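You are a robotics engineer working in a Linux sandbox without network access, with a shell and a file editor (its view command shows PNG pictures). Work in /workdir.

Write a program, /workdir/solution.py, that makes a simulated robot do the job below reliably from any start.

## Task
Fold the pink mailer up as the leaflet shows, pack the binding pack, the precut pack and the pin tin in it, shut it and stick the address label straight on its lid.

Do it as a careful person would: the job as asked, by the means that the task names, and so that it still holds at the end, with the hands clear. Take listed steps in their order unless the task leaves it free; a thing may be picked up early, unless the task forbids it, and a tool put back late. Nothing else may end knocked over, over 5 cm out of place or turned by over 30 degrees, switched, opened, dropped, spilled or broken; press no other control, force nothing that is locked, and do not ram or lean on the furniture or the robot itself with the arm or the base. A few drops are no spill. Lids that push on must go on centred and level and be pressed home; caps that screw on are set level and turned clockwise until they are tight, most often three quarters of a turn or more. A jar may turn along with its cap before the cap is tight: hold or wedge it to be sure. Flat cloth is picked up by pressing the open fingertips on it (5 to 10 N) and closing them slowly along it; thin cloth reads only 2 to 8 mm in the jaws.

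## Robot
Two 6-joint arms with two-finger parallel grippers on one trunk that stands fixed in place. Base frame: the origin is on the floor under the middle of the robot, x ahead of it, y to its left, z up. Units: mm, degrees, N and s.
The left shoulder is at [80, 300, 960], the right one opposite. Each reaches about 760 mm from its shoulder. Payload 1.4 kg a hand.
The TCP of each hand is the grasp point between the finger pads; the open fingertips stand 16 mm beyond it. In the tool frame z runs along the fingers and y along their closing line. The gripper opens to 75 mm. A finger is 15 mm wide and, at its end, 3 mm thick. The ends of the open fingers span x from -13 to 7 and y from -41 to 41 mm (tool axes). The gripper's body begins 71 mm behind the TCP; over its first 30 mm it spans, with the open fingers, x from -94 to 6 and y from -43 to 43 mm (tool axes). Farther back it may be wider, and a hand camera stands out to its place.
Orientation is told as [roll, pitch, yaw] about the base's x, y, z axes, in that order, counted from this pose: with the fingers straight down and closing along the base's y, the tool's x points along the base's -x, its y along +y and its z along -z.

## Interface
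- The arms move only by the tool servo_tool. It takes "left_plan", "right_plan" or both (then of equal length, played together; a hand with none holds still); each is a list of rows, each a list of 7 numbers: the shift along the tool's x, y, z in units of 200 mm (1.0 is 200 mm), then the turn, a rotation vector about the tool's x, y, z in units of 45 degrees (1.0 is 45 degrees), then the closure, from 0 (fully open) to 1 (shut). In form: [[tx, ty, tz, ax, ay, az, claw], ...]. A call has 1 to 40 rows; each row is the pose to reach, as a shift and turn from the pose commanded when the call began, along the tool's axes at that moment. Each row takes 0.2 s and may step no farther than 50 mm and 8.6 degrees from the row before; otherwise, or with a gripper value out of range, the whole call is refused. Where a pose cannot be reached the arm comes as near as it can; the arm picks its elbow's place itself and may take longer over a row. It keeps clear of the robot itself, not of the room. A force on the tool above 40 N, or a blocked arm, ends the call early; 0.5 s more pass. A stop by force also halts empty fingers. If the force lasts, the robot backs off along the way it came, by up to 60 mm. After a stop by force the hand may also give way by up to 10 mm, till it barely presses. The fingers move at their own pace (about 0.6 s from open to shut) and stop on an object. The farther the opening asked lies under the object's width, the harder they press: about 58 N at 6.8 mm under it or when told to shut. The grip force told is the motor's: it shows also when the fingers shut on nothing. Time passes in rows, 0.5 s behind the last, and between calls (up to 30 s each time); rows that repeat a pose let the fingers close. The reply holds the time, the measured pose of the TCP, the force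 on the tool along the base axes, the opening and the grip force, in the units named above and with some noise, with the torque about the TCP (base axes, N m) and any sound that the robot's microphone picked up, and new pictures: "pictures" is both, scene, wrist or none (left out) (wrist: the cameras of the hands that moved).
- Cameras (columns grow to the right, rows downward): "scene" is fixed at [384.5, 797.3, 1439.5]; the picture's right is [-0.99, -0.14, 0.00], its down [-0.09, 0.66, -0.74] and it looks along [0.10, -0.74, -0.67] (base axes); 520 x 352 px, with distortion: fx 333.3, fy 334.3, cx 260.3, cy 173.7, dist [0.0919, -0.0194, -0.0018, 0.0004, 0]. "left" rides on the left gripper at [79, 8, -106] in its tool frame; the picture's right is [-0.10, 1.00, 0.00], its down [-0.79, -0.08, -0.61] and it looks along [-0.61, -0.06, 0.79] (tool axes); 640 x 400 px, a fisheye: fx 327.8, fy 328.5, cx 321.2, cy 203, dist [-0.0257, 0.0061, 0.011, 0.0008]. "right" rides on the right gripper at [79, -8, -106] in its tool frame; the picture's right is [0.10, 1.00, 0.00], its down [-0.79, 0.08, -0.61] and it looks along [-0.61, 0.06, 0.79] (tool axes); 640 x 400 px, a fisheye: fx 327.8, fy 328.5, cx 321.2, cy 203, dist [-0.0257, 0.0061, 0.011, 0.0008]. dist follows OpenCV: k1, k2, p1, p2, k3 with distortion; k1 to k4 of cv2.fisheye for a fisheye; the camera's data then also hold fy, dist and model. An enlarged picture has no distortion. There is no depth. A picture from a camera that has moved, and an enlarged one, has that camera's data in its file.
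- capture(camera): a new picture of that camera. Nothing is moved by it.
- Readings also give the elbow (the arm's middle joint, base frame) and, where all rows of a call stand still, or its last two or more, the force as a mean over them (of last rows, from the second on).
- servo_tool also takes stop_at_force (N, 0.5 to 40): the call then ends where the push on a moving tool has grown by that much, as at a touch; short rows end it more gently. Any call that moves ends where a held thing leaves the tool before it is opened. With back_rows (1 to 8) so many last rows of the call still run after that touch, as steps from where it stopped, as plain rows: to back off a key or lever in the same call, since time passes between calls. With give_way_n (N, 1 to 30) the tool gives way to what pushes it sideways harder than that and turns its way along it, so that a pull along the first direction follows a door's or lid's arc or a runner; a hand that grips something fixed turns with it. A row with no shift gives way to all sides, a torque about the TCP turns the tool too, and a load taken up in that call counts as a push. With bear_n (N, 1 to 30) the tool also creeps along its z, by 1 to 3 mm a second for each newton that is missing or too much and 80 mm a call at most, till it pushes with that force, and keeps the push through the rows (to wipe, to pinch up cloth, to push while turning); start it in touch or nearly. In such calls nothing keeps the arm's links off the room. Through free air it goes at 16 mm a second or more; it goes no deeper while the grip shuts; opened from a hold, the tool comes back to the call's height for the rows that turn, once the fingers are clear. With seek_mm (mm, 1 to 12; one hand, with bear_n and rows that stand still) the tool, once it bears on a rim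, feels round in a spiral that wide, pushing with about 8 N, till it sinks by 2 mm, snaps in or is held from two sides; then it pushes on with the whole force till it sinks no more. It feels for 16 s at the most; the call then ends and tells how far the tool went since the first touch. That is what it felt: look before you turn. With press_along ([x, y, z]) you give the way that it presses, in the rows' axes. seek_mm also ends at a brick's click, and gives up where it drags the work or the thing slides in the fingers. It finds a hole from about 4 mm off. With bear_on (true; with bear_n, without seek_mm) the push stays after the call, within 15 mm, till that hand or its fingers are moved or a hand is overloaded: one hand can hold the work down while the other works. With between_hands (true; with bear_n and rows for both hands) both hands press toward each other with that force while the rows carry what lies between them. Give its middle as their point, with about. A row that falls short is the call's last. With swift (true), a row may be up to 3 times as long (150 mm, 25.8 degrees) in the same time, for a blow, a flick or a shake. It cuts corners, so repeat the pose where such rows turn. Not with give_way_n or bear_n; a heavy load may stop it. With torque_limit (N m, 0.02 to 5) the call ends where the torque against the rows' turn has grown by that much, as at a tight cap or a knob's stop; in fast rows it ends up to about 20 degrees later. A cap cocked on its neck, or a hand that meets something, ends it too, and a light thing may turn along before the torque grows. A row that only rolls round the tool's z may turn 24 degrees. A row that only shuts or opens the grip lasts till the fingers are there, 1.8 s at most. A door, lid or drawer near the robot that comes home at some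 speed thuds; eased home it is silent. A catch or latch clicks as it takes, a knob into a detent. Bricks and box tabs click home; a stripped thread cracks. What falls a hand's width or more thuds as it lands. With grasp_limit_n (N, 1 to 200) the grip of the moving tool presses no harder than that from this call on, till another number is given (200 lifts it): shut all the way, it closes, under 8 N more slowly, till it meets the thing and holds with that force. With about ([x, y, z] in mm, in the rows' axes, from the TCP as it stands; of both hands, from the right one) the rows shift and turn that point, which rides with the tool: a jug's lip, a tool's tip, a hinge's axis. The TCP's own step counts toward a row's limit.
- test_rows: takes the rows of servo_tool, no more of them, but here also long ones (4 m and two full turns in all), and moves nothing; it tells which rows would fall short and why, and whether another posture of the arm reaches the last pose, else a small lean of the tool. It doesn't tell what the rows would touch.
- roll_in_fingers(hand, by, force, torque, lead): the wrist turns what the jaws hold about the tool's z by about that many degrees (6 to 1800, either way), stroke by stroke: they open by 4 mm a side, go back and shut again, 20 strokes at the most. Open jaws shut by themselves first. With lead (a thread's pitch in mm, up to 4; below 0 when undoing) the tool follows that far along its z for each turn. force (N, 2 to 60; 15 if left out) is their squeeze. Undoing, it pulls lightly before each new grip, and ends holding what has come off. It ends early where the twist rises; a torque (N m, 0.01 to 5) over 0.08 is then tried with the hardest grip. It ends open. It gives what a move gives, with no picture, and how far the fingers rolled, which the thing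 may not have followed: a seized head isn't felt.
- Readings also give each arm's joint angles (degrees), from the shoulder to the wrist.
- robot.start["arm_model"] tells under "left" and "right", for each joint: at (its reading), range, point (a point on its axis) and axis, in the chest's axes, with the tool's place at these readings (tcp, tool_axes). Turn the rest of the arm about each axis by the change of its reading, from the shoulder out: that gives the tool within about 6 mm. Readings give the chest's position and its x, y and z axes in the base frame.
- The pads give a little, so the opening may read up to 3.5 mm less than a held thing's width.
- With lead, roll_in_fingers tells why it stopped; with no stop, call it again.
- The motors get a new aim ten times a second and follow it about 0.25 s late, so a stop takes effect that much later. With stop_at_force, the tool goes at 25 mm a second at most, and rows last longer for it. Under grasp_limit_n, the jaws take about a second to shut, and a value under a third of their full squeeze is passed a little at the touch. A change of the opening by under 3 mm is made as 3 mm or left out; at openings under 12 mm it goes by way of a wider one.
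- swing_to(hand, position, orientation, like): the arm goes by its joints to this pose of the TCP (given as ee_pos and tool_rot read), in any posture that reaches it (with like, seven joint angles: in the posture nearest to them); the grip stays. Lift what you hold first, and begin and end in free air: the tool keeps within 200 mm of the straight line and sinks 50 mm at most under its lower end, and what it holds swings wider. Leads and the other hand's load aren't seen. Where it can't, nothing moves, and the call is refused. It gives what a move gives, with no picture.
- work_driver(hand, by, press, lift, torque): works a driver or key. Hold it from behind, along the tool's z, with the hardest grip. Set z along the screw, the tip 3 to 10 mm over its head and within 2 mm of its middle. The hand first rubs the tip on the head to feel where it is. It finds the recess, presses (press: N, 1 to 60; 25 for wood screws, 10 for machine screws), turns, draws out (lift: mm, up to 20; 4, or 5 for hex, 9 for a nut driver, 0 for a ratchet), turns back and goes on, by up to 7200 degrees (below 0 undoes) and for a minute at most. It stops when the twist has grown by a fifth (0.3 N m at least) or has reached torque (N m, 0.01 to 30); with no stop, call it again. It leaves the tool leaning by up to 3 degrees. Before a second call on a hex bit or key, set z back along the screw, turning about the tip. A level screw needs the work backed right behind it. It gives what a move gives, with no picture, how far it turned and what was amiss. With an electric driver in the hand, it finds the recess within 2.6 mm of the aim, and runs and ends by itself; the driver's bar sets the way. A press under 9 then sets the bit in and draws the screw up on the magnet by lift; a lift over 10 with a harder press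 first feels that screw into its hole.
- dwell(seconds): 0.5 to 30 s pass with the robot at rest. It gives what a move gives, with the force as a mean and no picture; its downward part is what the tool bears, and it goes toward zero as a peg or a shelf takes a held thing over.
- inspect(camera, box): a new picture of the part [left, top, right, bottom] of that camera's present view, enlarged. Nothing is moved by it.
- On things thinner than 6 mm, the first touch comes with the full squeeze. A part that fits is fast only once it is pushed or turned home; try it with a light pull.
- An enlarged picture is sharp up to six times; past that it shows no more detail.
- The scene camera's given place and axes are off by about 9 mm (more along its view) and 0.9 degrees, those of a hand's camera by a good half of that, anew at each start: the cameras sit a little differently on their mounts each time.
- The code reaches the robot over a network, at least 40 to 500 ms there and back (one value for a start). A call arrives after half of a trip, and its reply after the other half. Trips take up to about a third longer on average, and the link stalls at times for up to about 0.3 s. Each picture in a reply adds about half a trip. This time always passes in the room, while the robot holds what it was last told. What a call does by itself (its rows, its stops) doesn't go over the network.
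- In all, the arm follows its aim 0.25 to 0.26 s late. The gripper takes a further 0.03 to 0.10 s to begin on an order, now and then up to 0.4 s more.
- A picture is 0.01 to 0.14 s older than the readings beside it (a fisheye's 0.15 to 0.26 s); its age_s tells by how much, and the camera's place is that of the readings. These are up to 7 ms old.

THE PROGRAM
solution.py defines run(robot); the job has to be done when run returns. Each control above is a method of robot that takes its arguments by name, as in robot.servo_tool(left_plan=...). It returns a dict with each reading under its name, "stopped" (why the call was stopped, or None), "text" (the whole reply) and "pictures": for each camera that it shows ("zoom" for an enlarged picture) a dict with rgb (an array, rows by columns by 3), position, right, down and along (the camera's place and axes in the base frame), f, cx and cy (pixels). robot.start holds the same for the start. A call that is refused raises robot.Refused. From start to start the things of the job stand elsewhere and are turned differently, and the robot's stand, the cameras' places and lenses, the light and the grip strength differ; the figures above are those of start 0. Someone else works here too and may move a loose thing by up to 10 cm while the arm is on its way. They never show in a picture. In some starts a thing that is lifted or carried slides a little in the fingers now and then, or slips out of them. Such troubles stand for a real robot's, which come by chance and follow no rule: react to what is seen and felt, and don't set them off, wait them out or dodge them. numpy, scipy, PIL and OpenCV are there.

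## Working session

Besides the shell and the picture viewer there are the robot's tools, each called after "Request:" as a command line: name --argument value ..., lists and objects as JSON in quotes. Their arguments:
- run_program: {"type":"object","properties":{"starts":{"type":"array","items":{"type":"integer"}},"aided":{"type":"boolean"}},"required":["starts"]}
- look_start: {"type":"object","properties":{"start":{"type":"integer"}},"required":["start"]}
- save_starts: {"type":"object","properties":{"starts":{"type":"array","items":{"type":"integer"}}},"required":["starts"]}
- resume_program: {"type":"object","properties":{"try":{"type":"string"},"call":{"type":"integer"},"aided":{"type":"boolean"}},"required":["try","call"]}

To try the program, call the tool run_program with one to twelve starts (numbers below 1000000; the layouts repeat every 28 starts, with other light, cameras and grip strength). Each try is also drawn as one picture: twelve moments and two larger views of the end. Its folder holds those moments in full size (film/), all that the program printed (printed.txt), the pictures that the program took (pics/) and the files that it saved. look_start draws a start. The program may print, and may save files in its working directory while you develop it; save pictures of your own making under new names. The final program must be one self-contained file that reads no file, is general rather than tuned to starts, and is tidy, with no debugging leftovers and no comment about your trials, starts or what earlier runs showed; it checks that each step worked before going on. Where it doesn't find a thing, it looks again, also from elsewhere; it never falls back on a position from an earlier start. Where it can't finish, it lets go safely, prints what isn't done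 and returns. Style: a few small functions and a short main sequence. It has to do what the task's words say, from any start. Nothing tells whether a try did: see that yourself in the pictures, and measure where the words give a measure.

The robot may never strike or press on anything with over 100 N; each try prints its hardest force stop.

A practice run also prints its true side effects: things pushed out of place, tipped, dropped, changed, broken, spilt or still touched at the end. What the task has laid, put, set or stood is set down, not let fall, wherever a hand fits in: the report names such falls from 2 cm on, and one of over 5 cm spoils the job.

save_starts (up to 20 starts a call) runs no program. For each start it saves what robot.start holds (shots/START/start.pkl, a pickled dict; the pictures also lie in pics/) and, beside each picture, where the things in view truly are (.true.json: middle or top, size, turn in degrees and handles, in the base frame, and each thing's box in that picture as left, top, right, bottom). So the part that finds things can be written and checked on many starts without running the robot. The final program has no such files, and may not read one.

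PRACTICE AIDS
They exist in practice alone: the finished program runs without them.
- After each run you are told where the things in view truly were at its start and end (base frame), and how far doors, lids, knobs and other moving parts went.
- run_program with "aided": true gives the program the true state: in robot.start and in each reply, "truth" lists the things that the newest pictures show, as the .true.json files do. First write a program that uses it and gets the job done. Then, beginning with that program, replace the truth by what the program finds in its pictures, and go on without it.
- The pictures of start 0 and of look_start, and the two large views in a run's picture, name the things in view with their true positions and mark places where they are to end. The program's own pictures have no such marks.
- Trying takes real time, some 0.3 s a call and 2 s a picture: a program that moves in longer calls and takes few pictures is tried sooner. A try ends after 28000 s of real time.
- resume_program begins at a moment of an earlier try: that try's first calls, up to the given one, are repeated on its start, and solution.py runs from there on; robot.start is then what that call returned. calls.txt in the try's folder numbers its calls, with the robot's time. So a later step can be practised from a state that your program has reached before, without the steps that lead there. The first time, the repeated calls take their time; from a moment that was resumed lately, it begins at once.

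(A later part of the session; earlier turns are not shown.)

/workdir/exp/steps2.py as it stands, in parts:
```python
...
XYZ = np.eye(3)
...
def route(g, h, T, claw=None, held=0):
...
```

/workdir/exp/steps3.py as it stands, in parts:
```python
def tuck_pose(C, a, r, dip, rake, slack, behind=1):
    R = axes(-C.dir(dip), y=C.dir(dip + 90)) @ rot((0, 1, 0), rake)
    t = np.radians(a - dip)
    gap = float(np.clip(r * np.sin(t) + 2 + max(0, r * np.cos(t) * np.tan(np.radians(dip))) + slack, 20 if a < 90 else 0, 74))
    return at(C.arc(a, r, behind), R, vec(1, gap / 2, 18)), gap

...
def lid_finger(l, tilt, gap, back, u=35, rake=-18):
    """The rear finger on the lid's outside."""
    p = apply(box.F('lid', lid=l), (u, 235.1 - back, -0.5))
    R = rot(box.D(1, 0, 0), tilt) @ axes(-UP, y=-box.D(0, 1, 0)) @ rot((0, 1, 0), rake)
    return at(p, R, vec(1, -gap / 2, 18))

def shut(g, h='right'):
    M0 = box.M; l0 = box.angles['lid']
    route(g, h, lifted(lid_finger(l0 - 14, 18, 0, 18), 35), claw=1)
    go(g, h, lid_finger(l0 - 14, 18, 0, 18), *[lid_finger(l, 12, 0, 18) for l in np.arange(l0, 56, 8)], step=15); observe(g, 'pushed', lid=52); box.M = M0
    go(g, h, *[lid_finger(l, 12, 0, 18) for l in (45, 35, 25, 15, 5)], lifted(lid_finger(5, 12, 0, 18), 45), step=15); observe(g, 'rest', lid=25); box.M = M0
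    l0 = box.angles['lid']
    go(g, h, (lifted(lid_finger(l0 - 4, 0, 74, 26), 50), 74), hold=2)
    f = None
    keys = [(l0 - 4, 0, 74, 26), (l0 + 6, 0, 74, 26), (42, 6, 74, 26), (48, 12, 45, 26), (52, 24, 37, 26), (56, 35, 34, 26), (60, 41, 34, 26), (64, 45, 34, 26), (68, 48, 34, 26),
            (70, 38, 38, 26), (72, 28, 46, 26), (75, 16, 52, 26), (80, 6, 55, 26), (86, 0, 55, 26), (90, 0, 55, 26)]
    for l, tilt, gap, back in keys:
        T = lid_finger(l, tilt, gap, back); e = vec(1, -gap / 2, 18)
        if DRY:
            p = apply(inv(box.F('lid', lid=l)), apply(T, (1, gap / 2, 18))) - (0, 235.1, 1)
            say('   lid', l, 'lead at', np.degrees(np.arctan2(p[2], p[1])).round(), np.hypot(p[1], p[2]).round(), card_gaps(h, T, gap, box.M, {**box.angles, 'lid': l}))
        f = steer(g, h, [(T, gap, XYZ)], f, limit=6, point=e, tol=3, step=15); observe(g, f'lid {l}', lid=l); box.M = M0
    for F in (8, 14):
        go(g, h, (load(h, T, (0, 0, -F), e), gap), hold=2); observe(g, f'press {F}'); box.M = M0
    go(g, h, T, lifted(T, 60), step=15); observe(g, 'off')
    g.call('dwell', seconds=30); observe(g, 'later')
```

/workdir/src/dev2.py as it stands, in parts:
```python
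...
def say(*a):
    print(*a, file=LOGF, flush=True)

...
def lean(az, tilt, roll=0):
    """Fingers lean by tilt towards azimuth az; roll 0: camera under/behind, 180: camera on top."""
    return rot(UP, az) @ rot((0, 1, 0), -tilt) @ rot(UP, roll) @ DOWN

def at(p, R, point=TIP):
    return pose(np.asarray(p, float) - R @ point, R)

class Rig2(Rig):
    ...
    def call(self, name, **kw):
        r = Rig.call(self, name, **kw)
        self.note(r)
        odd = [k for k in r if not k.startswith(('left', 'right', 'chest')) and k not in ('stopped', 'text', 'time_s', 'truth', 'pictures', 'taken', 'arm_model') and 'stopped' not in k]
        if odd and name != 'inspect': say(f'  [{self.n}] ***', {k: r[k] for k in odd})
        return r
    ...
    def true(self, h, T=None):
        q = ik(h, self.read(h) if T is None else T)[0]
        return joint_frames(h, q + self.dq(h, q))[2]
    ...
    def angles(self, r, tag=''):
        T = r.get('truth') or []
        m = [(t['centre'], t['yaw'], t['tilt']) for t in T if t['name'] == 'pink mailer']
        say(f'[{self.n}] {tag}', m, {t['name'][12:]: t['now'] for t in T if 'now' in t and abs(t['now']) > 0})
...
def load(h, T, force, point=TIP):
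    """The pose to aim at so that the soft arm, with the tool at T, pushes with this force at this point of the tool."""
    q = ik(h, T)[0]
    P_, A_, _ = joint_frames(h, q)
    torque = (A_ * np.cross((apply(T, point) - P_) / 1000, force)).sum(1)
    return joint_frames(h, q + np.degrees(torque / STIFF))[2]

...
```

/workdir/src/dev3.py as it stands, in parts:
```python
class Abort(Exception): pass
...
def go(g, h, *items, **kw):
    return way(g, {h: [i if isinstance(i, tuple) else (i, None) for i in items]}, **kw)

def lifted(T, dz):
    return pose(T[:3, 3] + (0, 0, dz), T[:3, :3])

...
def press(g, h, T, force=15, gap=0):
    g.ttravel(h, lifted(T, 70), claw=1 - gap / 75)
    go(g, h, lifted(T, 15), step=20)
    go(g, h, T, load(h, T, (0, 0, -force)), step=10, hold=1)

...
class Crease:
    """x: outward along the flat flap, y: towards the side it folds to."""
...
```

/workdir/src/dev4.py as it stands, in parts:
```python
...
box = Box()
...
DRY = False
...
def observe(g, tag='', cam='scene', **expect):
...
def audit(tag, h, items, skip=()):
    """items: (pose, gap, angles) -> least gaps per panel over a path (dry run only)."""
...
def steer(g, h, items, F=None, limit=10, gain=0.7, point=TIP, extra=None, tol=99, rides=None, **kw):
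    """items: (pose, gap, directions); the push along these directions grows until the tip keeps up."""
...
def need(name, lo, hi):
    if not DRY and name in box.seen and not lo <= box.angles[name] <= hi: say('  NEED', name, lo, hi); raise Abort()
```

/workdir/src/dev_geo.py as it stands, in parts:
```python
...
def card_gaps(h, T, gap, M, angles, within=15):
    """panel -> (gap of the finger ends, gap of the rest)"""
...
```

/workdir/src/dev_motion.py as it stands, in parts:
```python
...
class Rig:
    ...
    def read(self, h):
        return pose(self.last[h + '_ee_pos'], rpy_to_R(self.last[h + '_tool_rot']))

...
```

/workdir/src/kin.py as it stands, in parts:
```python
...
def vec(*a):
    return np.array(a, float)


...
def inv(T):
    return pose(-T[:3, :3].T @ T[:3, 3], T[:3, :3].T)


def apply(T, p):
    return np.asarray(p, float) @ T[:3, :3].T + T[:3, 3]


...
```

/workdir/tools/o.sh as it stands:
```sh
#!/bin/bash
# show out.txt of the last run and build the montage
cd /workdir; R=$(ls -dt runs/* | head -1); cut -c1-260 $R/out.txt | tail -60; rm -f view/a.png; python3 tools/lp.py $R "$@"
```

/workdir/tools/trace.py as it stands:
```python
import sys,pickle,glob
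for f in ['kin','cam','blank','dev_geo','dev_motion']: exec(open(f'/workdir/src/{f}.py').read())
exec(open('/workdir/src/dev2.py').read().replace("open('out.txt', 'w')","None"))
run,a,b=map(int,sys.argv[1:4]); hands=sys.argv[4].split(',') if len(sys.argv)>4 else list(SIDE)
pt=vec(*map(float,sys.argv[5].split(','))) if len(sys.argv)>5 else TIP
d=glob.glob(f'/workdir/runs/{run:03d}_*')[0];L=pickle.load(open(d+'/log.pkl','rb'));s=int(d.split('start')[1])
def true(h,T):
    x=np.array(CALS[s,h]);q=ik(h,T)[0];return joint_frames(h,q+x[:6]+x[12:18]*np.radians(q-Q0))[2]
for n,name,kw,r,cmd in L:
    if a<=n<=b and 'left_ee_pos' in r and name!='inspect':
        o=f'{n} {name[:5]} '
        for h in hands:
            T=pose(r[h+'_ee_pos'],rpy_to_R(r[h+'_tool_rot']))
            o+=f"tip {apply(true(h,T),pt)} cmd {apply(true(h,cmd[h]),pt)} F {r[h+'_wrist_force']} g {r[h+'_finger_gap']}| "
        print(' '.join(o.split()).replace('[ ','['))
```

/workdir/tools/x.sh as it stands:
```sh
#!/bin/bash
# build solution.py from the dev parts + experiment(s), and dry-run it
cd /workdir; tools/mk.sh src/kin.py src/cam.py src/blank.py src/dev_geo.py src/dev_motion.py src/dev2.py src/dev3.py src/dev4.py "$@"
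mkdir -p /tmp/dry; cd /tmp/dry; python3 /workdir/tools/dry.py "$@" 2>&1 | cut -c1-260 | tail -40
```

View /workdir/view/a.png

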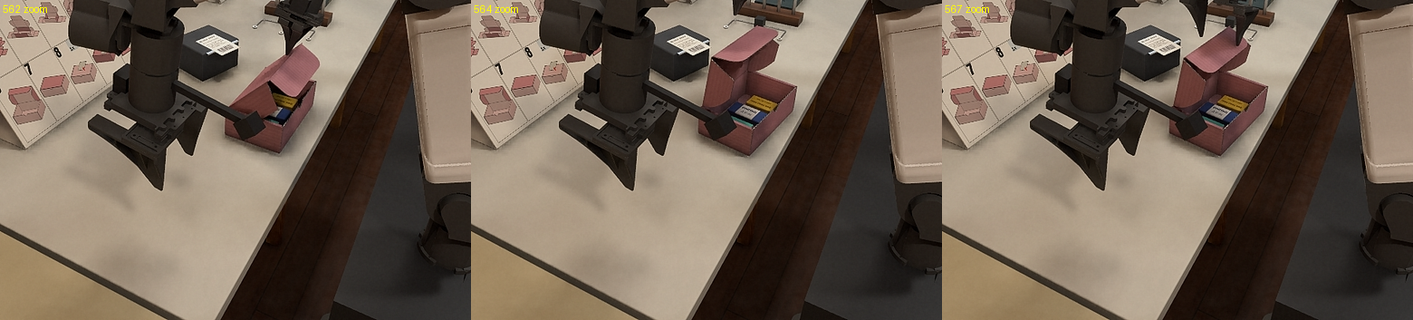

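```bash
cd /workdir && python3 - <<'EOF'
s=open('exp/steps3.py').read()
s=s[:s.index("def shut(g")]+'''def shut(g, h='right'):
    M0 = box.M; l0 = box.angles['lid']
    first = lid_finger(l0 - 6, 4, 74, 24)
    route(g, h, lifted(first, 48), claw=0)
    go(g, h, first, step=15, hold=1); observe(g, 'astride'); box.M = M0
    def stage(keys, f=None, **kw):
        for l, tilt, gap, back in keys:
            T = lid_finger(l, tilt, gap, back); e = vec(1, -gap / 2, 18)
            if DRY:
                p = apply(inv(box.F('lid', lid=l)), apply(T, (1, gap / 2, 18))) - (0, 235.1, 1)
                say('   lid', l, 'lead at', np.degrees(np.arctan2(p[2], p[1])).round(), np.hypot(p[1], p[2]).round(), card_gaps(h, T, gap, box.M, {**box.angles, 'lid': l}))
            f = steer(g, h, [(T, gap, XYZ)], f, limit=2.5, point=e, tol=3, step=8, **kw); observe(g, f'lid {l} gap {g.last[h + "_finger_gap"]}', lid=l); box.M = M0
            if not DRY and g.parts['pink mailer']['tilt'] > 8: raise Abort()
        return T, e
    stage([(10, 2, 74, 26), (25, 0, 74, 26), (40, 3, 74, 26), (40, 3, 55, 26), (40, 3, 40, 26)])
    T = lid_finger(40, 3, 34, 26); G = inv(box.F('lid', lid=40)) @ T
    go(g, h, (T, 0), hold=6, grasp_limit_n=4); observe(g, f'pinch {g.last[h + "_finger_gap"]}'); box.M = M0; need('tuck', 102, 120)
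    for l in (50, 58, 65, 72):
        steer(g, h, [(box.F('lid', lid=l) @ G, 0, XYZ)], limit=2, tol=3, step=8); observe(g, f'lid {l} gap {g.last[h + "_finger_gap"]}', lid=l); box.M = M0
    need('lid', 66, 90)
    T, e = stage([(73, 34, 39, 26), (74, 24, 46, 26), (77, 12, 52, 26), (83, 3, 55, 26), (90, 0, 55, 26)])
    for F in (4, 8, 14):
        go(g, h, (load(h, T, (0, 0, -F), e), 55), hold=2); observe(g, f'press {F}'); box.M = M0
    go(g, h, T, lifted(T, 60), step=15); observe(g, 'off')
    g.call('dwell', seconds=30); observe(g, 'later')
'''
open('exp/steps3.py','w').write(s)
EOF
cat > exp/e30.py <<'EOF'
RESUME = (53, 557)
def main(g):
    observe(g, 'start'); shut(g)
EOF
tools/x.sh exp/steps.py exp/steps2.py exp/steps3.py exp/e30.py
```

```text
   !! [558] line [3, 33, 33] right ik 2 q=[ 31.  19.  60.  86.  75. -58.]
   !! [559] line [3, 33, 33] right ik 4 q=[ 31.  22.  59.  84.  75. -58.]
   lid 10 lead at 103.0 74.0 {'lid': (0, 4), 'tuck': (4, 4)}
   lid 25 lead at 86.0 66.0 {'lid': (0, 12), 'tuck': (6, 12)}
   lid 40 lead at 72.0 61.0 {'lid': (0, 17), 'tuck': (5, 17)}
   lid 40 lead at 81.0 43.0 {'lid': (0, 17), 'tuck': (0, 17)}
   lid 40 lead at 94.0 31.0 {'lid': (0, 17), 'tuck': (0, 16)}
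   lid 73 lead at 93.0 29.0 {'front': (2, 32), 'lid': (0, 18), 'tuck': (0, 17)}
   lid 74 lead at 72.0 30.0 {'front': (9, 39), 'lid': (0, 22), 'tuck': (0, 23)}
   lid 77 lead at 44.0 29.0 {'lid': (0, 26), 'tuck': (14, 29)}
   lid 83 lead at 16.0 29.0 {'lid': (0, 28)}
   lid 90 lead at -3.0 29.0 {'lid': (0, 29)}
```

```bash
cd /workdir && sed -i 's/for l in (50, 58, 65, 72)/for l in (50, 58, 64, 70)/; s/(73, 34, 39, 26), (74, 24, 46, 26)/(71, 29, 39, 26), (73, 20, 46, 26)/; s/need(.lid., 66, 90)/need("lid", 64, 90)/' exp/steps3.py && tools/x.sh exp/steps.py exp/steps2.py exp/steps3.py exp/e30.py | tail -6
```

```text
   lid 71 lead at 90.0 28.0 {'front': (8, 38), 'lid': (0, 19), 'tuck': (0, 18)}
   lid 73 lead at 68.0 28.0 {'front': (13, 43), 'lid': (0, 23), 'tuck': (2, 24)}
   lid 77 lead at 44.0 29.0 {'lid': (0, 26), 'tuck': (14, 29)}
   lid 83 lead at 16.0 29.0 {'lid': (0, 28)}
   lid 90 lead at -3.0 29.0 {'lid': (0, 29)}
```

Request:
resume_program --try "053_start19" --call 557 --aided true

```text
start 19: the program ran to its end; ended at 1128 s after 45 calls; force stops 0; side effects: swap box lid is still touched; swap box flap is still touched; picture: runs/054_start19/film.png
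truly, at the start (base frame, mm): pink mailer middle [411.0, 90.0, 741.0], turned -89.0 degrees; binding pack middle [485.0, -311.0, 748.0], turned 176.0 degrees; pink mailer inside top [415.0, 90.0, 742.0], turned -89.0 degrees; precut pack middle [427.0, 412.0, 748.0], turned -58.0 degrees; pin tin middle [625.0, 305.0, 748.0], turned 48.0 degrees; address label middle [595.0, -123.0, 815.0], turned -109.0 degrees; pink mailer left front ear middle [321.0, 205.0, 741.0], turned to -0.0 degrees (shut 90.0, open 0.0); pink mailer right front ear middle [324.0, -28.0, 741.0], turned to -0.0 degrees (shut 90.0, open 0.0); pink mailer left outer wall middle [409.0, 214.0, 741.0], turned to -0.0 degrees (shut 90.0, open 0.0); pink mailer left wall top middle [409.0, 247.0, 741.0], turned to 0.0 degrees (shut 90.0, open 0.0); pink mailer right wall top middle [413.0, -68.0, 741.0], turned to 0.0 degrees (shut 90.0, open 0.0); pink mailer right inner wall middle [413.0, -101.0, 741.0], turned to 0.0 degrees (shut 90.0, open 0.0); pink mailer front wall middle [321.0, 88.0, 741.0], turned to 0.0 degrees (shut 90.0, open 0.0); pink mailer right outer wall middle [412.0, -35.0, 741.0], turned to -0.0 degrees (shut 90.0, open 0.0); pink mailer left inner wall middle [408.0, 280.0, 741.0], turned to 0.0 degrees (shut 90.0, open 0.0); pink mailer left back ear middle [497.0, 208.0, 741.0], turned to 0.0 degrees (shut 90.0, open 0.0)
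truly, at the end (base frame, mm): pink mailer middle [362.0, 7.0, 741.0], turned -92.0 degrees; binding pack middle [373.0, -4.0, 750.0], turned 179.0 degrees; pink mailer inside top [366.0, 7.0, 742.0], turned -92.0 degrees; precut pack middle [364.0, 57.0, 750.0], turned 179.0 degrees; pin tin middle [366.0, -52.0, 750.0], turned -1.0 degrees; address label middle [595.0, -123.0, 815.0], turned -109.0 degrees; pink mailer right lid wing middle [364.0, -80.0, 840.0], turned to 86.2 degrees (shut 90.0, open 0.0); pink mailer lid middle [388.0, 6.0, 851.0], turned to 31.2 degrees (shut 90.0, open 0.0); pink mailer tuck flap middle [347.0, 8.0, 874.0], turned to 125.3 degrees (shut 90.0, open 0.0); pink mailer right wall top middle [358.0, -84.0, 803.0], turned to 88.3 degrees (shut 90.0, open 0.0); pink mailer right inner wall middle [359.0, -81.0, 773.0], turned to 91.2 degrees (shut 90.0, open 0.0); pink mailer right outer wall middle [358.0, -86.0, 772.0], turned to 89.6 degrees (shut 90.0, open 0.0); pink mailer right back ear middle [390.0, -85.0, 770.0], turned to 89.5 degrees (shut 90.0, open 0.0); pink mailer back wall middle [420.0, 5.0, 772.0], turned to 91.2 degrees (shut 90.0, open 0.0); pink mailer front wall middle [303.0, 9.0, 772.0], turned to 89.5 degrees (shut 90.0, open 0.0); pink mailer left lid wing middle [371.0, 92.0, 840.0], turned to 90.0 degrees (shut 90.0, open 0.0)
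truly, parts that move: pink mailer left front ear turns from 90 (shut) to 0 (open) degrees: -0 at the start, -0 to 89.5 on the way, 89.5 at the end; pink mailer right front ear turns from 90 (shut) to 0 (open) degrees: -0 at the start, -0 to -0 on the way, -0 at the end; pink mailer left outer wall turns from 90 (shut) to 0 (open) degrees: -0 at the start, -0 to 89.7 on the way, 89.6 at the end; pink mailer left wall top turns from 90 (shut) to 0 (open) degrees: 0 at the start, 0 to 88.2 on the way, 87.8 at the end; pink mailer right wall top turns from 90 (shut) to 0 (open) degrees: 0 at the start, 0 to 88.7 on the way, 88.3 at the end; pink mailer right inner wall turns from 90 (shut) to 0 (open) degrees: 0 at the start, 0 to 91.7 on the way, 91.2 at the end; pink mailer front wall turns from 90 (shut) to 0 (open) degrees: 0 at the start, 0 to 89.5 on the way, 89.5 at the end; pink mailer right outer wall turns from 90 (shut) to 0 (open) degrees: -0 at the start, -0 to 89.6 on the way, 89.6 at the end
```

```bash
cd /workdir && tools/o.sh 7 0.35
```

```text
[558] start [409, -3, 741] -90 tilt 0 tuck=78 rw=84 lid=-8 lw=90
[563] astride [409, -3, 741] -90 tilt 0 tuck=78 rw=84 lid=-8 lw=90
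[566] lid 10 gap 74.9 [408, -3, 741] -90 tilt 0 tuck=78 rw=84 lid=8 lw=90 e[-1.5 -0.1  1.1] f[-1.  -0.2  1.2]
[568] lid 25 gap 74.9 [404, -3, 741] -92 tilt 0 tuck=78 rw=84 lid=19 lw=90 e[-0.6  0.3 -1.6] f[-0.9 -0.1  0.8]
[570] lid 40 gap 74.9 [404, -3, 741] -92 tilt 0 tuck=78 rw=86 lid=33 lw=90 e[-0.2 -0.5 -1.5] f[-0.8 -0.   0.4]
[575] lid 40 gap 56.9 [368, 7, 741] -96 tilt 0 tuck=108 rw=84 lid=4 lw=90 e[-6.5 -4.2 -9.9] f[-0.1 -0.  -2.5]
[580] lid 40 gap 56.2 [368, 7, 741] -96 tilt 0 tuck=112 rw=84 lw=90 e[ -6.4  -4.1 -10. ] f[-0.   0.  -2.5]
[582] pinch 56.2 [369, 6, 741] -96 tilt 0 tuck=112 rw=84 lw=90
[587] lid 50 gap 53.8 [368, 5, 741] -95 tilt 0 tuck=114 rw=84 lid=12 lw=90 e[-2.9 -1.9 -2.5] f[-1.2 -0.9 -1.3]
[592] lid 58 gap 50.3 [364, 7, 741] -92 tilt 0 tuck=118 rw=84 lid=18 lw=90 e[-4.5 -3.8 -4.3] f[-1.5 -0.9 -0.9]
[597] lid 64 gap 48.8 [362, 7, 741] -92 tilt 0 tuck=122 rw=84 lid=24 lw=90 e[-5.6 -4.1 -5.3] f[-1.7 -0.9 -0.5]
[602] lid 70 gap 46.8 [362, 7, 741] -92 tilt 0 tuck=125 rw=86 lid=31 lw=90 e[-7.  -5.  -9.5] f[ 0.  0. -2.]
  NEED lid 64 90
ABORT
12 (1442, 280)
```

```bash
cd /workdir && python3 tools/lp.py runs/054_start19 4 0.6 570 575 582 602; python3 tools/trace.py 054 568 582 right
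```

```text
4 (1412, 240)
569 servo tip [373.8 -37.7 871.1] cmd [370.2 -37.4 870.4] F [1.9, 1.1, 1.4] g 74.9|
571 servo tip [387.7 -33.6 879.3] cmd [378.7 -37.7 869.6] F [-4.3, -2.0, 1.2] g 57.3|
572 servo tip [387.5 -33.2 879.3] cmd [375. -40.9 862.9] F [1.5, 1.2, 4.9] g 57.3|
573 servo tip [389. -33.6 878.7] cmd [375.7 -41.8 861.4] F [0.5, 0.6, 5.0] g 56.9|
574 servo tip [389. -33.7 878.6] cmd [376.1 -41.8 861.5] F [0.2, 1.1, 4.9] g 56.9|
576 servo tip [396. -34.2 879.2] cmd [383.5 -41.7 861.6] F [2.6, 0.3, 7.3] g 56.6|
577 servo tip [395.8 -34.1 879. ] cmd [383.5 -41.4 861.7] F [0.5, 0.0, 5.2] g 56.2|
578 servo tip [395.7 -33.9 879. ] cmd [383.6 -41.4 861.7] F [-1.9, -0.3, 5.7] g 56.2|
579 servo tip [395.7 -33.9 879. ] cmd [383.7 -41.4 861.7] F [-0.4, 0.4, 4.9] g 56.2|
581 servo tip [396.2 -35.1 877.7] cmd [392.5 -38. 869.9] F [0.8, 0.4, 2.5] g 56.2|
```

View /workdir/view/a.png

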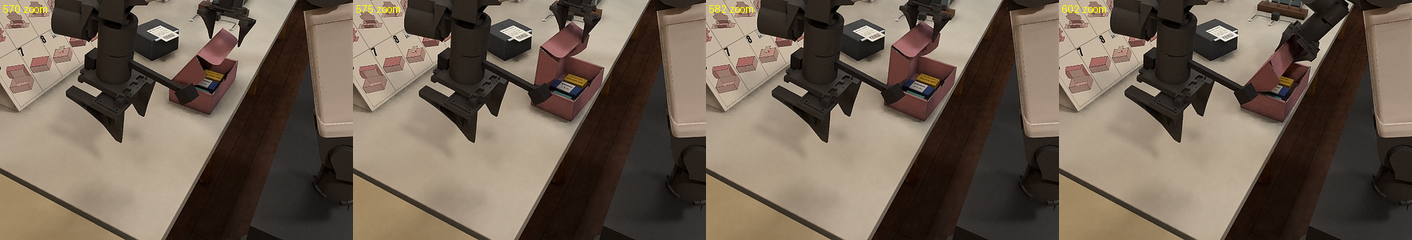

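```bash
cd /workdir
python3 - <<'EOF'
s=open('exp/steps3.py').read()
s=s[:s.index("def shut(g")]+'''def shut(g, h='right', u=25):
    M0 = box.M; l0 = box.angles['lid']; t0 = box.angles['tuck']
    def P(l, a, r, tilt, slack, behind=1):
        return tuck_pose(Crease(M0, 'tuck', u, {**box.angles, 'lid': l}), a, r, tilt - l, -18, slack, behind)
    first = P(l0, t0, 36, 6, 18, 6)
    route(g, h, lifted(first[0], 25), claw=1 - first[1] / 75)
    go(g, h, first, step=15, hold=1); observe(g, 'astride'); box.M = M0
    f = None
    for l, a, r, tilt, slack in [(l0 + 3, 95, 36, 5, 12), (l0 + 9, 110, 36, 3, 5), (10, 118, 36, 2, 1), (21, 118, 36, 2, 0), (33, 118, 35, 6, 0), (45, 118, 34, 17, 0), (55, 117, 33, 28, 0), (62, 116, 32, 36, 0), (68, 115, 31, 42, 0)]:
        T, gap = P(l, a, r, tilt, slack); audit(f'{l} gap {gap:.0f}', h, [(T, gap, {'lid': l, 'tuck': a})])
        f = steer(g, h, [(T, gap, XYZ)], f, limit=3, tol=3, step=8); observe(g, f'lid {l} tuck {a} gap {g.last[h + "_finger_gap"]}', lid=l); box.M = M0
        if not DRY and g.parts['pink mailer']['tilt'] > 8: raise Abort()
    need("lid", 62, 90); need('tuck', 100, 140)
    for l, tilt, gap, back in [(70, 30, 39, 27), (73, 20, 46, 27), (77, 12, 52, 27), (83, 3, 55, 27), (90, 0, 55, 27)]:
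        T = lid_finger(l, tilt, gap, back, u); e = vec(1, -gap / 2, 18); audit(f'{l}', h, [(T, gap, {'lid': l, 'tuck': 100})])
        f = steer(g, h, [(T, gap, XYZ)], f, limit=3, point=e, tol=3, step=8); observe(g, f'lid {l}', lid=l); box.M = M0
    for F in (4, 8, 14):
        go(g, h, (load(h, T, (0, 0, -F), e), 55), hold=2); observe(g, f'press {F}'); box.M = M0
    go(g, h, T, lifted(T, 60), step=15); observe(g, 'off')
    g.call('dwell', seconds=30); observe(g, 'later')
'''
open('exp/steps3.py','w').write(s)
EOF
tools/x.sh exp/steps.py exp/steps2.py exp/steps3.py exp/e30.py
```

```text
  UNREACHABLE right [ 31.  53.  26.  89.  76. -58.] -1.5997852460467925
   !! [558] line [3, 35, 33] right ik 2 q=[ 32.  29.  37.  83.  77. -59.]
   !! [559] line [3, 35, 33] right ik -2 q=[ 31.  53.  26.  89.  76. -58.]
   !! [561] line [3, 36] right ik 1 q=[ 31.  50.  34.  84.  76. -58.]
   audit -4.6 gap 50 right {'tuck': (0, 27)}
   !! [562] line [3, 40] right ik 5 q=[ 31.  47.  43.  78.  76. -58.]
   audit 1.4000000000000004 gap 41 right {'lid': (5, 18), 'tuck': (0, 18)}
   audit 10 gap 35 right {'lid': (1, 8), 'tuck': (0, 8)}
   audit 21 gap 36 right {'lid': (0, 9), 'tuck': (0, 9)}
   audit 33 gap 37 right {'lid': (0, 13), 'tuck': (0, 14)}
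   audit 45 gap 36 right {'lid': (0, 13), 'tuck': (0, 15)}
   audit 55 gap 35 right {'lid': (0, 13), 'tuck': (0, 13)}
   audit 62 gap 34 right {'lid': (0, 12), 'tuck': (0, 13)}
   audit 68 gap 33 right {'lid': (0, 12), 'tuck': (0, 12)}
   audit 70 right {'front': (8, 37), 'lid': (0, 18), 'tuck': (0, 19)}
   audit 73 right {'lid': (0, 23)}
   audit 77 right {'lid': (0, 26)}
   audit 83 right {'lid': (0, 28)}
   audit 90 right {'lid': (0, 29)}
```

```bash
cd /workdir && sed -i 's/first = P(l0, t0, 36, 6, 18, 6)/first = P(l0, t0, 36, 16, 18, 6)/; s/(l0 + 3, 95, 36, 5, 12), (l0 + 9, 110, 36, 3, 5), (10, 118, 36, 2, 1), (21, 118, 36, 2, 0)/(l0 + 3, 95, 36, 14, 12), (l0 + 9, 110, 36, 11, 7), (10, 118, 36, 8, 3), (21, 118, 36, 6, 0)/' exp/steps3.py && tools/x.sh exp/steps.py exp/steps2.py exp/steps3.py exp/e30.py | head -5
```

```text
   audit -4.6 gap 52 right {'tuck': (0, 25)}
   audit 1.4000000000000004 gap 44 right {'lid': (7, 23), 'tuck': (0, 23)}
   audit 10 gap 37 right {'lid': (3, 11), 'tuck': (0, 11)}
   audit 21 gap 35 right {'lid': (0, 8), 'tuck': (0, 8)}
   audit 33 gap 37 right {'lid': (0, 13), 'tuck': (0, 14)}
```

Request:
resume_program --try "053_start19" --call 557 --aided true

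```text
start 19: the program ran to its end; ended at 1156 s after 45 calls; force stops 0; side effects: none; picture: runs/055_start19/film.png
truly, at the start (base frame, mm): pink mailer middle [411.0, 90.0, 741.0], turned -89.0 degrees; binding pack middle [485.0, -311.0, 748.0], turned 176.0 degrees; pink mailer inside top [415.0, 90.0, 742.0], turned -89.0 degrees; precut pack middle [427.0, 412.0, 748.0], turned -58.0 degrees; pin tin middle [625.0, 305.0, 748.0], turned 48.0 degrees; address label middle [595.0, -123.0, 815.0], turned -109.0 degrees; pink mailer left front ear middle [321.0, 205.0, 741.0], turned to -0.0 degrees (shut 90.0, open 0.0); pink mailer right front ear middle [324.0, -28.0, 741.0], turned to -0.0 degrees (shut 90.0, open 0.0); pink mailer left outer wall middle [409.0, 214.0, 741.0], turned to -0.0 degrees (shut 90.0, open 0.0); pink mailer left wall top middle [409.0, 247.0, 741.0], turned to 0.0 degrees (shut 90.0, open 0.0); pink mailer right wall top middle [413.0, -68.0, 741.0], turned to 0.0 degrees (shut 90.0, open 0.0); pink mailer right inner wall middle [413.0, -101.0, 741.0], turned to 0.0 degrees (shut 90.0, open 0.0); pink mailer front wall middle [321.0, 88.0, 741.0], turned to 0.0 degrees (shut 90.0, open 0.0); pink mailer right outer wall middle [412.0, -35.0, 741.0], turned to -0.0 degrees (shut 90.0, open 0.0); pink mailer left inner wall middle [408.0, 280.0, 741.0], turned to 0.0 degrees (shut 90.0, open 0.0); pink mailer left back ear middle [497.0, 208.0, 741.0], turned to 0.0 degrees (shut 90.0, open 0.0)
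truly, at the end (base frame, mm): pink mailer middle [406.0, -4.0, 741.0], turned -91.0 degrees; binding pack middle [412.0, -15.0, 750.0], turned 178.0 degrees; pin tin middle [402.0, -62.0, 750.0], turned -1.0 degrees; address label middle [595.0, -123.0, 815.0], turned -109.0 degrees; pink mailer lid middle [406.0, -4.0, 801.0], turned to 90.8 degrees (shut 90.0, open 0.0); pink mailer right wall top middle [403.0, -95.0, 803.0], turned to 88.3 degrees (shut 90.0, open 0.0); pink mailer front wall middle [347.0, -3.0, 772.0], turned to 89.2 degrees (shut 90.0, open 0.0); pink mailer tuck flap middle [349.0, -3.0, 771.0], turned to 88.8 degrees (shut 90.0, open 0.0); pink mailer right lid wing middle [403.0, -89.0, 778.0], turned to 88.8 degrees (shut 90.0, open 0.0); pink mailer right inner wall middle [404.0, -93.0, 773.0], turned to 91.2 degrees (shut 90.0, open 0.0); pink mailer right outer wall middle [403.0, -98.0, 772.0], turned to 89.6 degrees (shut 90.0, open 0.0); pink mailer left wall top middle [408.0, 87.0, 803.0], turned to 87.8 degrees (shut 90.0, open 0.0); pink mailer right back ear middle [435.0, -96.0, 770.0], turned to 89.5 degrees (shut 90.0, open 0.0); pink mailer back wall middle [464.0, -5.0, 772.0], turned to 91.2 degrees (shut 90.0, open 0.0); pink mailer left lid wing middle [407.0, 81.0, 778.0], turned to 90.0 degrees (shut 90.0, open 0.0); pink mailer left inner wall middle [408.0, 84.0, 773.0], turned to 91.9 degrees (shut 90.0, open 0.0)
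truly, parts that move: pink mailer left front ear turns from 90 (shut) to 0 (open) degrees: -0 at the start, -0 to -0 on the way, -0 at the end; pink mailer right front ear turns from 90 (shut) to 0 (open) degrees: -0 at the start, -0 to 89.5 on the way, 89.5 at the end; pink mailer left outer wall turns from 90 (shut) to 0 (open) degrees: -0 at the start, -0 to -0 on the way, -0 at the end; pink mailer left wall top turns from 90 (shut) to 0 (open) degrees: 0 at the start, 0 to 87.8 on the way, 87.8 at the end; pink mailer right wall top turns from 90 (shut) to 0 (open) degrees: 0 at the start, 0 to 88.4 on the way, 88.3 at the end; pink mailer right inner wall turns from 90 (shut) to 0 (open) degrees: 0 at the start, 0 to 91.3 on the way, 91.2 at the end; pink mailer front wall turns from 90 (shut) to 0 (open) degrees: 0 at the start, 0 to 89.5 on the way, 89.2 at the end; pink mailer right outer wall turns from 90 (shut) to 0 (open) degrees: -0 at the start, -0 to 89.6 on the way, 89.6 at the end
```

```bash
cd /workdir && tools/o.sh 7 0.35
```

```text
[558] start [409, -3, 741] -90 tilt 0 tuck=78 rw=84 lid=-8 lw=90
[563] astride [409, -3, 741] -90 tilt 0 tuck=78 rw=84 lid=-8 lw=90
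[565] lid -4.6 tuck 95 gap 50.7 [409, -3, 741] -90 tilt 0 tuck=84 rw=84 lid=-6 lw=90 e[-2.   1.1 -1.2] f[-0.2  0.1 -0.1]
[567] lid 1.4000000000000004 tuck 110 gap 43.7 [409, -3, 741] -90 tilt 0 tuck=95 rw=84 lw=90 e[-0.2  1.  -1.7] f[-0.   0.3 -0.6]
[569] lid 10 tuck 118 gap 36.7 [409, -3, 741] -90 tilt 0 tuck=104 rw=84 lid=8 lw=90 e[-1.2  0.5 -1.8] f[-0.   0.5 -1. ]
[571] lid 21 tuck 118 gap 33.9 [409, -3, 741] -90 tilt 0 tuck=109 rw=84 lid=20 lw=90 e[-0.2  0.4  0.7] f[-0.1  0.5 -0.8]
[573] lid 33 tuck 118 gap 37.1 [409, -3, 741] -90 tilt 0 tuck=106 rw=86 lid=32 lw=90 e[1.3 0.1 0.1] f[ 0.   0.5 -0.9]
[575] lid 45 tuck 118 gap 36.3 [410, -3, 741] -90 tilt 0 tuck=107 rw=88 lid=45 lw=90 e[ 1.7 -0.1  1.4] f[ 0.2  0.4 -0.6]
[577] lid 55 tuck 117 gap 35.5 [410, -3, 741] -90 tilt 0 tuck=108 rw=88 lid=55 lw=90 e[ 0.9 -1.   2. ] f[-0.2  0.1  0.1]
[579] lid 62 tuck 116 gap 32.0 [410, -3, 741] -90 tilt 0 tuck=112 rw=88 lid=60 lw=90 e[-1.5 -1.6 -2. ] f[-0.4 -0.1  0. ]
[582] lid 68 tuck 115 gap 32.4 [410, -3, 741] -90 tilt 0 tuck=110 rw=88 lid=67 lw=90 e[-1.4 -1.6 -1.5] f[-1.  -0.3 -0.3]
[584] lid 70 [408, -3, 741] -91 tilt 0 tuck=104 rw=88 lid=69 lw=90 e[0.8 0.4 2. ] f[-1.3 -0.5  0.3]
[586] lid 73 [407, -4, 741] -91 tilt 0 tuck=104 rw=88 lid=68 lw=90 e[-0.3  1.2 -2.2] f[-0.7 -0.  -0.7]
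[588] lid 77 [407, -4, 741] -91 tilt 0 tuck=102 rw=88 lid=73 lw=90 e[ 0.7 -0.1 -0.4] f[-0.5  0.1 -1.1]
[590] lid 83 [406, -4, 741] -91 tilt 0 tuck=99 rw=89 lid=79 lw?=90 e[0.7 0.7 0. ] f[-0.3  0.2 -1.2]
[592] lid 90 [406, -4, 741] -91 tilt 0 tuck=93 rw=89 lid=87 lw?=90 e[ 0.4  0.8 -0.4] f[-0.2  0.3 -1.5]
[594] press 4 [406, -4, 741] -91 tilt 0 tuck=91 rw=89 lid=89 lw?=90
[596] press 8 [406, -4, 741] -91 tilt 0 tuck=89 rw=89 lid=91 lw?=90
[598] press 14 [406, -4, 741] -91 tilt 0 tuck=89 rw=89 lid=91 lw?=90
[600] off [406, -4, 741] -91 tilt 0 tuck=89 rw=89 lid=91 lw?=90
[602] later [406, -4, 741] -91 tilt 0 tuck=89 rw=89 lid=91 lw?=90
21 (1442, 420)
```

```bash
cd /workdir
python3 - <<'EOF'
import json,glob
for f in sorted(glob.glob('shots/19/pics/*.true.json'))[:1]:
    for t in json.load(open(f)):
        if 'mailer' not in t['name']: print(t)
import pickle
L=pickle.load(open(glob.glob('runs/055*')[0]+'/log.pkl','rb'))
for t in L[-1][3]['truth']:
    if 'label' in t['name'] or 'lid'==t['name'][-3:]: print(t)
EOF
ls shots/19/pics runs/055_start19
```

```text
runs/055_start19:
calls.txt
film
film.png
log.pkl
out.txt
pics
printed.txt
solution.py

shots/19/pics:
000_left.json
000_left.png
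000_left.true.json
000_right.json
000_right.png
000_right.true.json
000_scene.json
000_scene.png
000_scene.true.jsonTraceback (most recent call last):
  File "<stdin>", line 4, in <module>
TypeError: string indices must be integers, not 'str'
```

View /workdir/runs/055_start19/film.png

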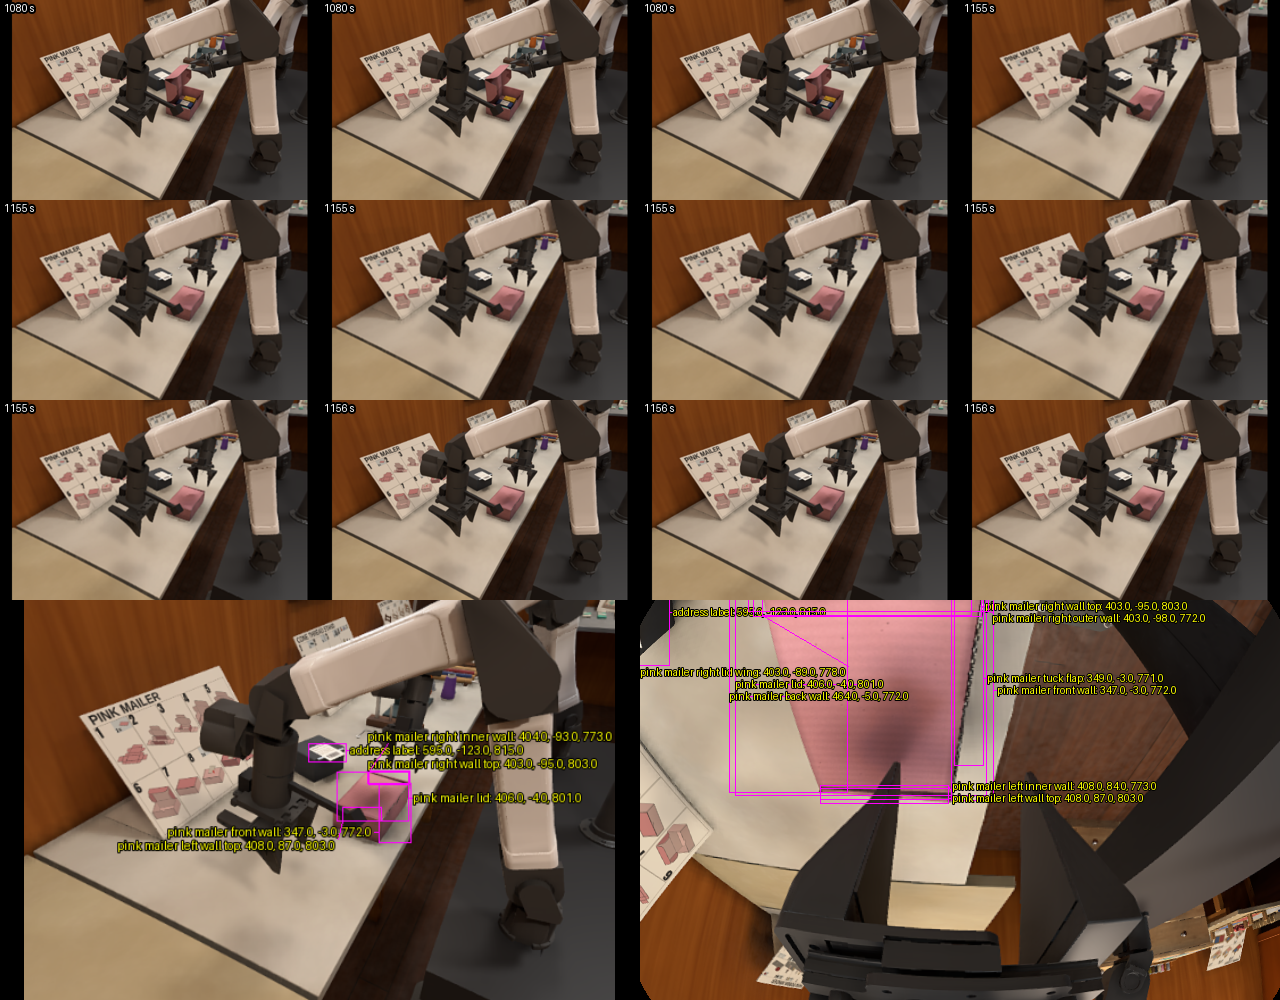

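```bash
cd /workdir && python3 - <<'EOF'
import json,glob,pickle
L=pickle.load(open(glob.glob('runs/055*')[0]+'/log.pkl','rb'))
P={}
for e in L:
    for t in e[3].get('truth') or []: P[t['name']]=t
for k,t in P.items():
    if 'label' in k or k.endswith('lid') or 'leaf' in k or 'top' in k and 'wall' not in k: print(t)
EOF
cat > exp/e31.py <<'EOF'
RESUME = (55, 602)
def main(g):
    h = 'right'
    route(g, 'left', at((330, 420, 900), lean(0, 10)))
    route(g, h, at((500, -120, 900), lean(0, 20)), claw=0); go(g, h, g.true(h, g.cmd[h]), hold=3)
    g.call('capture', camera=h); g.call('inspect', camera=h, box=[200, 0, 440, 200])
    route(g, h, at((520, -190, 830), lean(40, 50)), claw=0); go(g, h, g.true(h, g.cmd[h]), hold=3)
    g.call('capture', camera=h); g.call('inspect', camera=h, box=[200, 50, 440, 250])
    g.call('inspect', camera='scene', box=[60, 50, 230, 220]); g.call('inspect', camera='scene', box=[230, 100, 320, 180])
    route(g, 'left', at((560, 170, 950), lean(0, 50)), claw=0); go(g, 'left', g.true('left', g.cmd['left']), hold=3)
    g.call('capture', camera='left'); g.call('inspect', camera='left', box=[160, 200, 480, 400])
EOF
tools/x.sh exp/steps.py exp/steps2.py exp/steps3.py exp/e31.py
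```

```text
{'name': 'address label', 'centre': [595.0, -123.0, 815.0], 'size': [60.0, 90.0, 0.0], 'yaw': -109.0, 'tilt': 0, 'foot_top_z': [814.0, 816.0]}
{'name': 'pink mailer lid', 'centre': [406.0, -4.0, 801.0], 'moves': 'turns', 'axis': [-0.02, -1.0, 0.0], 'pivot': [463.0, -5.0, 803.0], 'now': 90.8, 'shut_open': [90.0, 0.0]}
{'name': 'label feeder', 'centre': [631.0, -135.0, 777.0], 'size': [120.0, 118.0, 75.0], 'yaw': -109.0, 'tilt': 0, 'foot_top_z': [740.0, 815.0]}
```

Request:
resume_program --try "055_start19" --call 602 --aided true

```text
start 19: the program ran to its end; ended at 1180 s after 19 calls; force stops 0; side effects: none; picture: runs/056_start19/film.png
truly, at the start (base frame, mm): pink mailer middle [411.0, 90.0, 741.0], turned -89.0 degrees; binding pack middle [485.0, -311.0, 748.0], turned 176.0 degrees; pink mailer inside top [415.0, 90.0, 742.0], turned -89.0 degrees; precut pack middle [427.0, 412.0, 748.0], turned -58.0 degrees; pin tin middle [625.0, 305.0, 748.0], turned 48.0 degrees; address label middle [595.0, -123.0, 815.0], turned -109.0 degrees; pink mailer left front ear middle [321.0, 205.0, 741.0], turned to -0.0 degrees (shut 90.0, open 0.0); pink mailer right front ear middle [324.0, -28.0, 741.0], turned to -0.0 degrees (shut 90.0, open 0.0); pink mailer left outer wall middle [409.0, 214.0, 741.0], turned to -0.0 degrees (shut 90.0, open 0.0); pink mailer left wall top middle [409.0, 247.0, 741.0], turned to 0.0 degrees (shut 90.0, open 0.0); pink mailer right wall top middle [413.0, -68.0, 741.0], turned to 0.0 degrees (shut 90.0, open 0.0); pink mailer right inner wall middle [413.0, -101.0, 741.0], turned to 0.0 degrees (shut 90.0, open 0.0); pink mailer front wall middle [321.0, 88.0, 741.0], turned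 to 0.0 degrees (shut 90.0, open 0.0); pink mailer right outer wall middle [412.0, -35.0, 741.0], turned to -0.0 degrees (shut 90.0, open 0.0); pink mailer left inner wall middle [408.0, 280.0, 741.0], turned to 0.0 degrees (shut 90.0, open 0.0); pink mailer left back ear middle [497.0, 208.0, 741.0], turned to 0.0 degrees (shut 90.0, open 0.0)
truly, at the end (base frame, mm): pink mailer middle [406.0, -4.0, 741.0], turned -91.0 degrees; address label middle [595.0, -123.0, 815.0], turned -109.0 degrees; pink mailer right wall top middle [403.0, -95.0, 803.0], turned to 88.3 degrees (shut 90.0, open 0.0); label feeder middle [631.0, -135.0, 777.0], turned -109.0 degrees; pink mailer right outer wall middle [403.0, -98.0, 772.0], turned to 89.6 degrees (shut 90.0, open 0.0); pink mailer right inner wall middle [404.0, -93.0, 773.0], turned to 91.2 degrees (shut 90.0, open 0.0); pink mailer lid middle [406.0, -4.0, 801.0], turned to 90.8 degrees (shut 90.0, open 0.0); pink mailer left wall top middle [408.0, 87.0, 803.0], turned to 87.8 degrees (shut 90.0, open 0.0); pink mailer left outer wall middle [408.0, 89.0, 772.0], turned to 89.6 degrees (shut 90.0, open 0.0); pink mailer left inner wall middle [408.0, 84.0, 773.0], turned to 91.9 degrees (shut 90.0, open 0.0); pink mailer front wall middle [347.0, -3.0, 772.0], turned to 89.2 degrees (shut 90.0, open 0.0); thread guide middle [535.0, -428.0, 753.0], turned -180.0 degrees; cone pin middle [505.0, -525.0, 784.0], turned -90.0 degrees; cone pin middle [460.0, -525.0, 784.0], turned -90.0 degrees; square mast middle [600.0, -525.0, 834.0], turned -90.0 degrees; mailer leaflet middle [874.0, 107.0, 873.0], turned -90.0 degrees
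truly, parts that move: pink mailer left front ear turns from 90 (shut) to 0 (open) degrees: -0 at the start, -0 to -0 on the way, -0 at the end; pink mailer right front ear turns from 90 (shut) to 0 (open) degrees: -0 at the start, -0 to 89.5 on the way, 89.5 at the end; pink mailer left outer wall turns from 90 (shut) to 0 (open) degrees: -0 at the start, -0 to 89.6 on the way, 89.6 at the end; pink mailer left wall top turns from 90 (shut) to 0 (open) degrees: 0 at the start, 0 to 87.8 on the way, 87.8 at the end; pink mailer right wall top turns from 90 (shut) to 0 (open) degrees: 0 at the start, 0 to 88.4 on the way, 88.3 at the end; pink mailer right inner wall turns from 90 (shut) to 0 (open) degrees: 0 at the start, 0 to 91.3 on the way, 91.2 at the end; pink mailer front wall turns from 90 (shut) to 0 (open) degrees: 0 at the start, 0 to 89.5 on the way, 89.2 at the end; pink mailer right outer wall turns from 90 (shut) to 0 (open) degrees: -0 at the start, -0 to 89.6 on the way, 89.6 at the end
```

```bash
cd /workdir && tools/o.sh 3 0.8
```

```text
8 (1536, 960)
```

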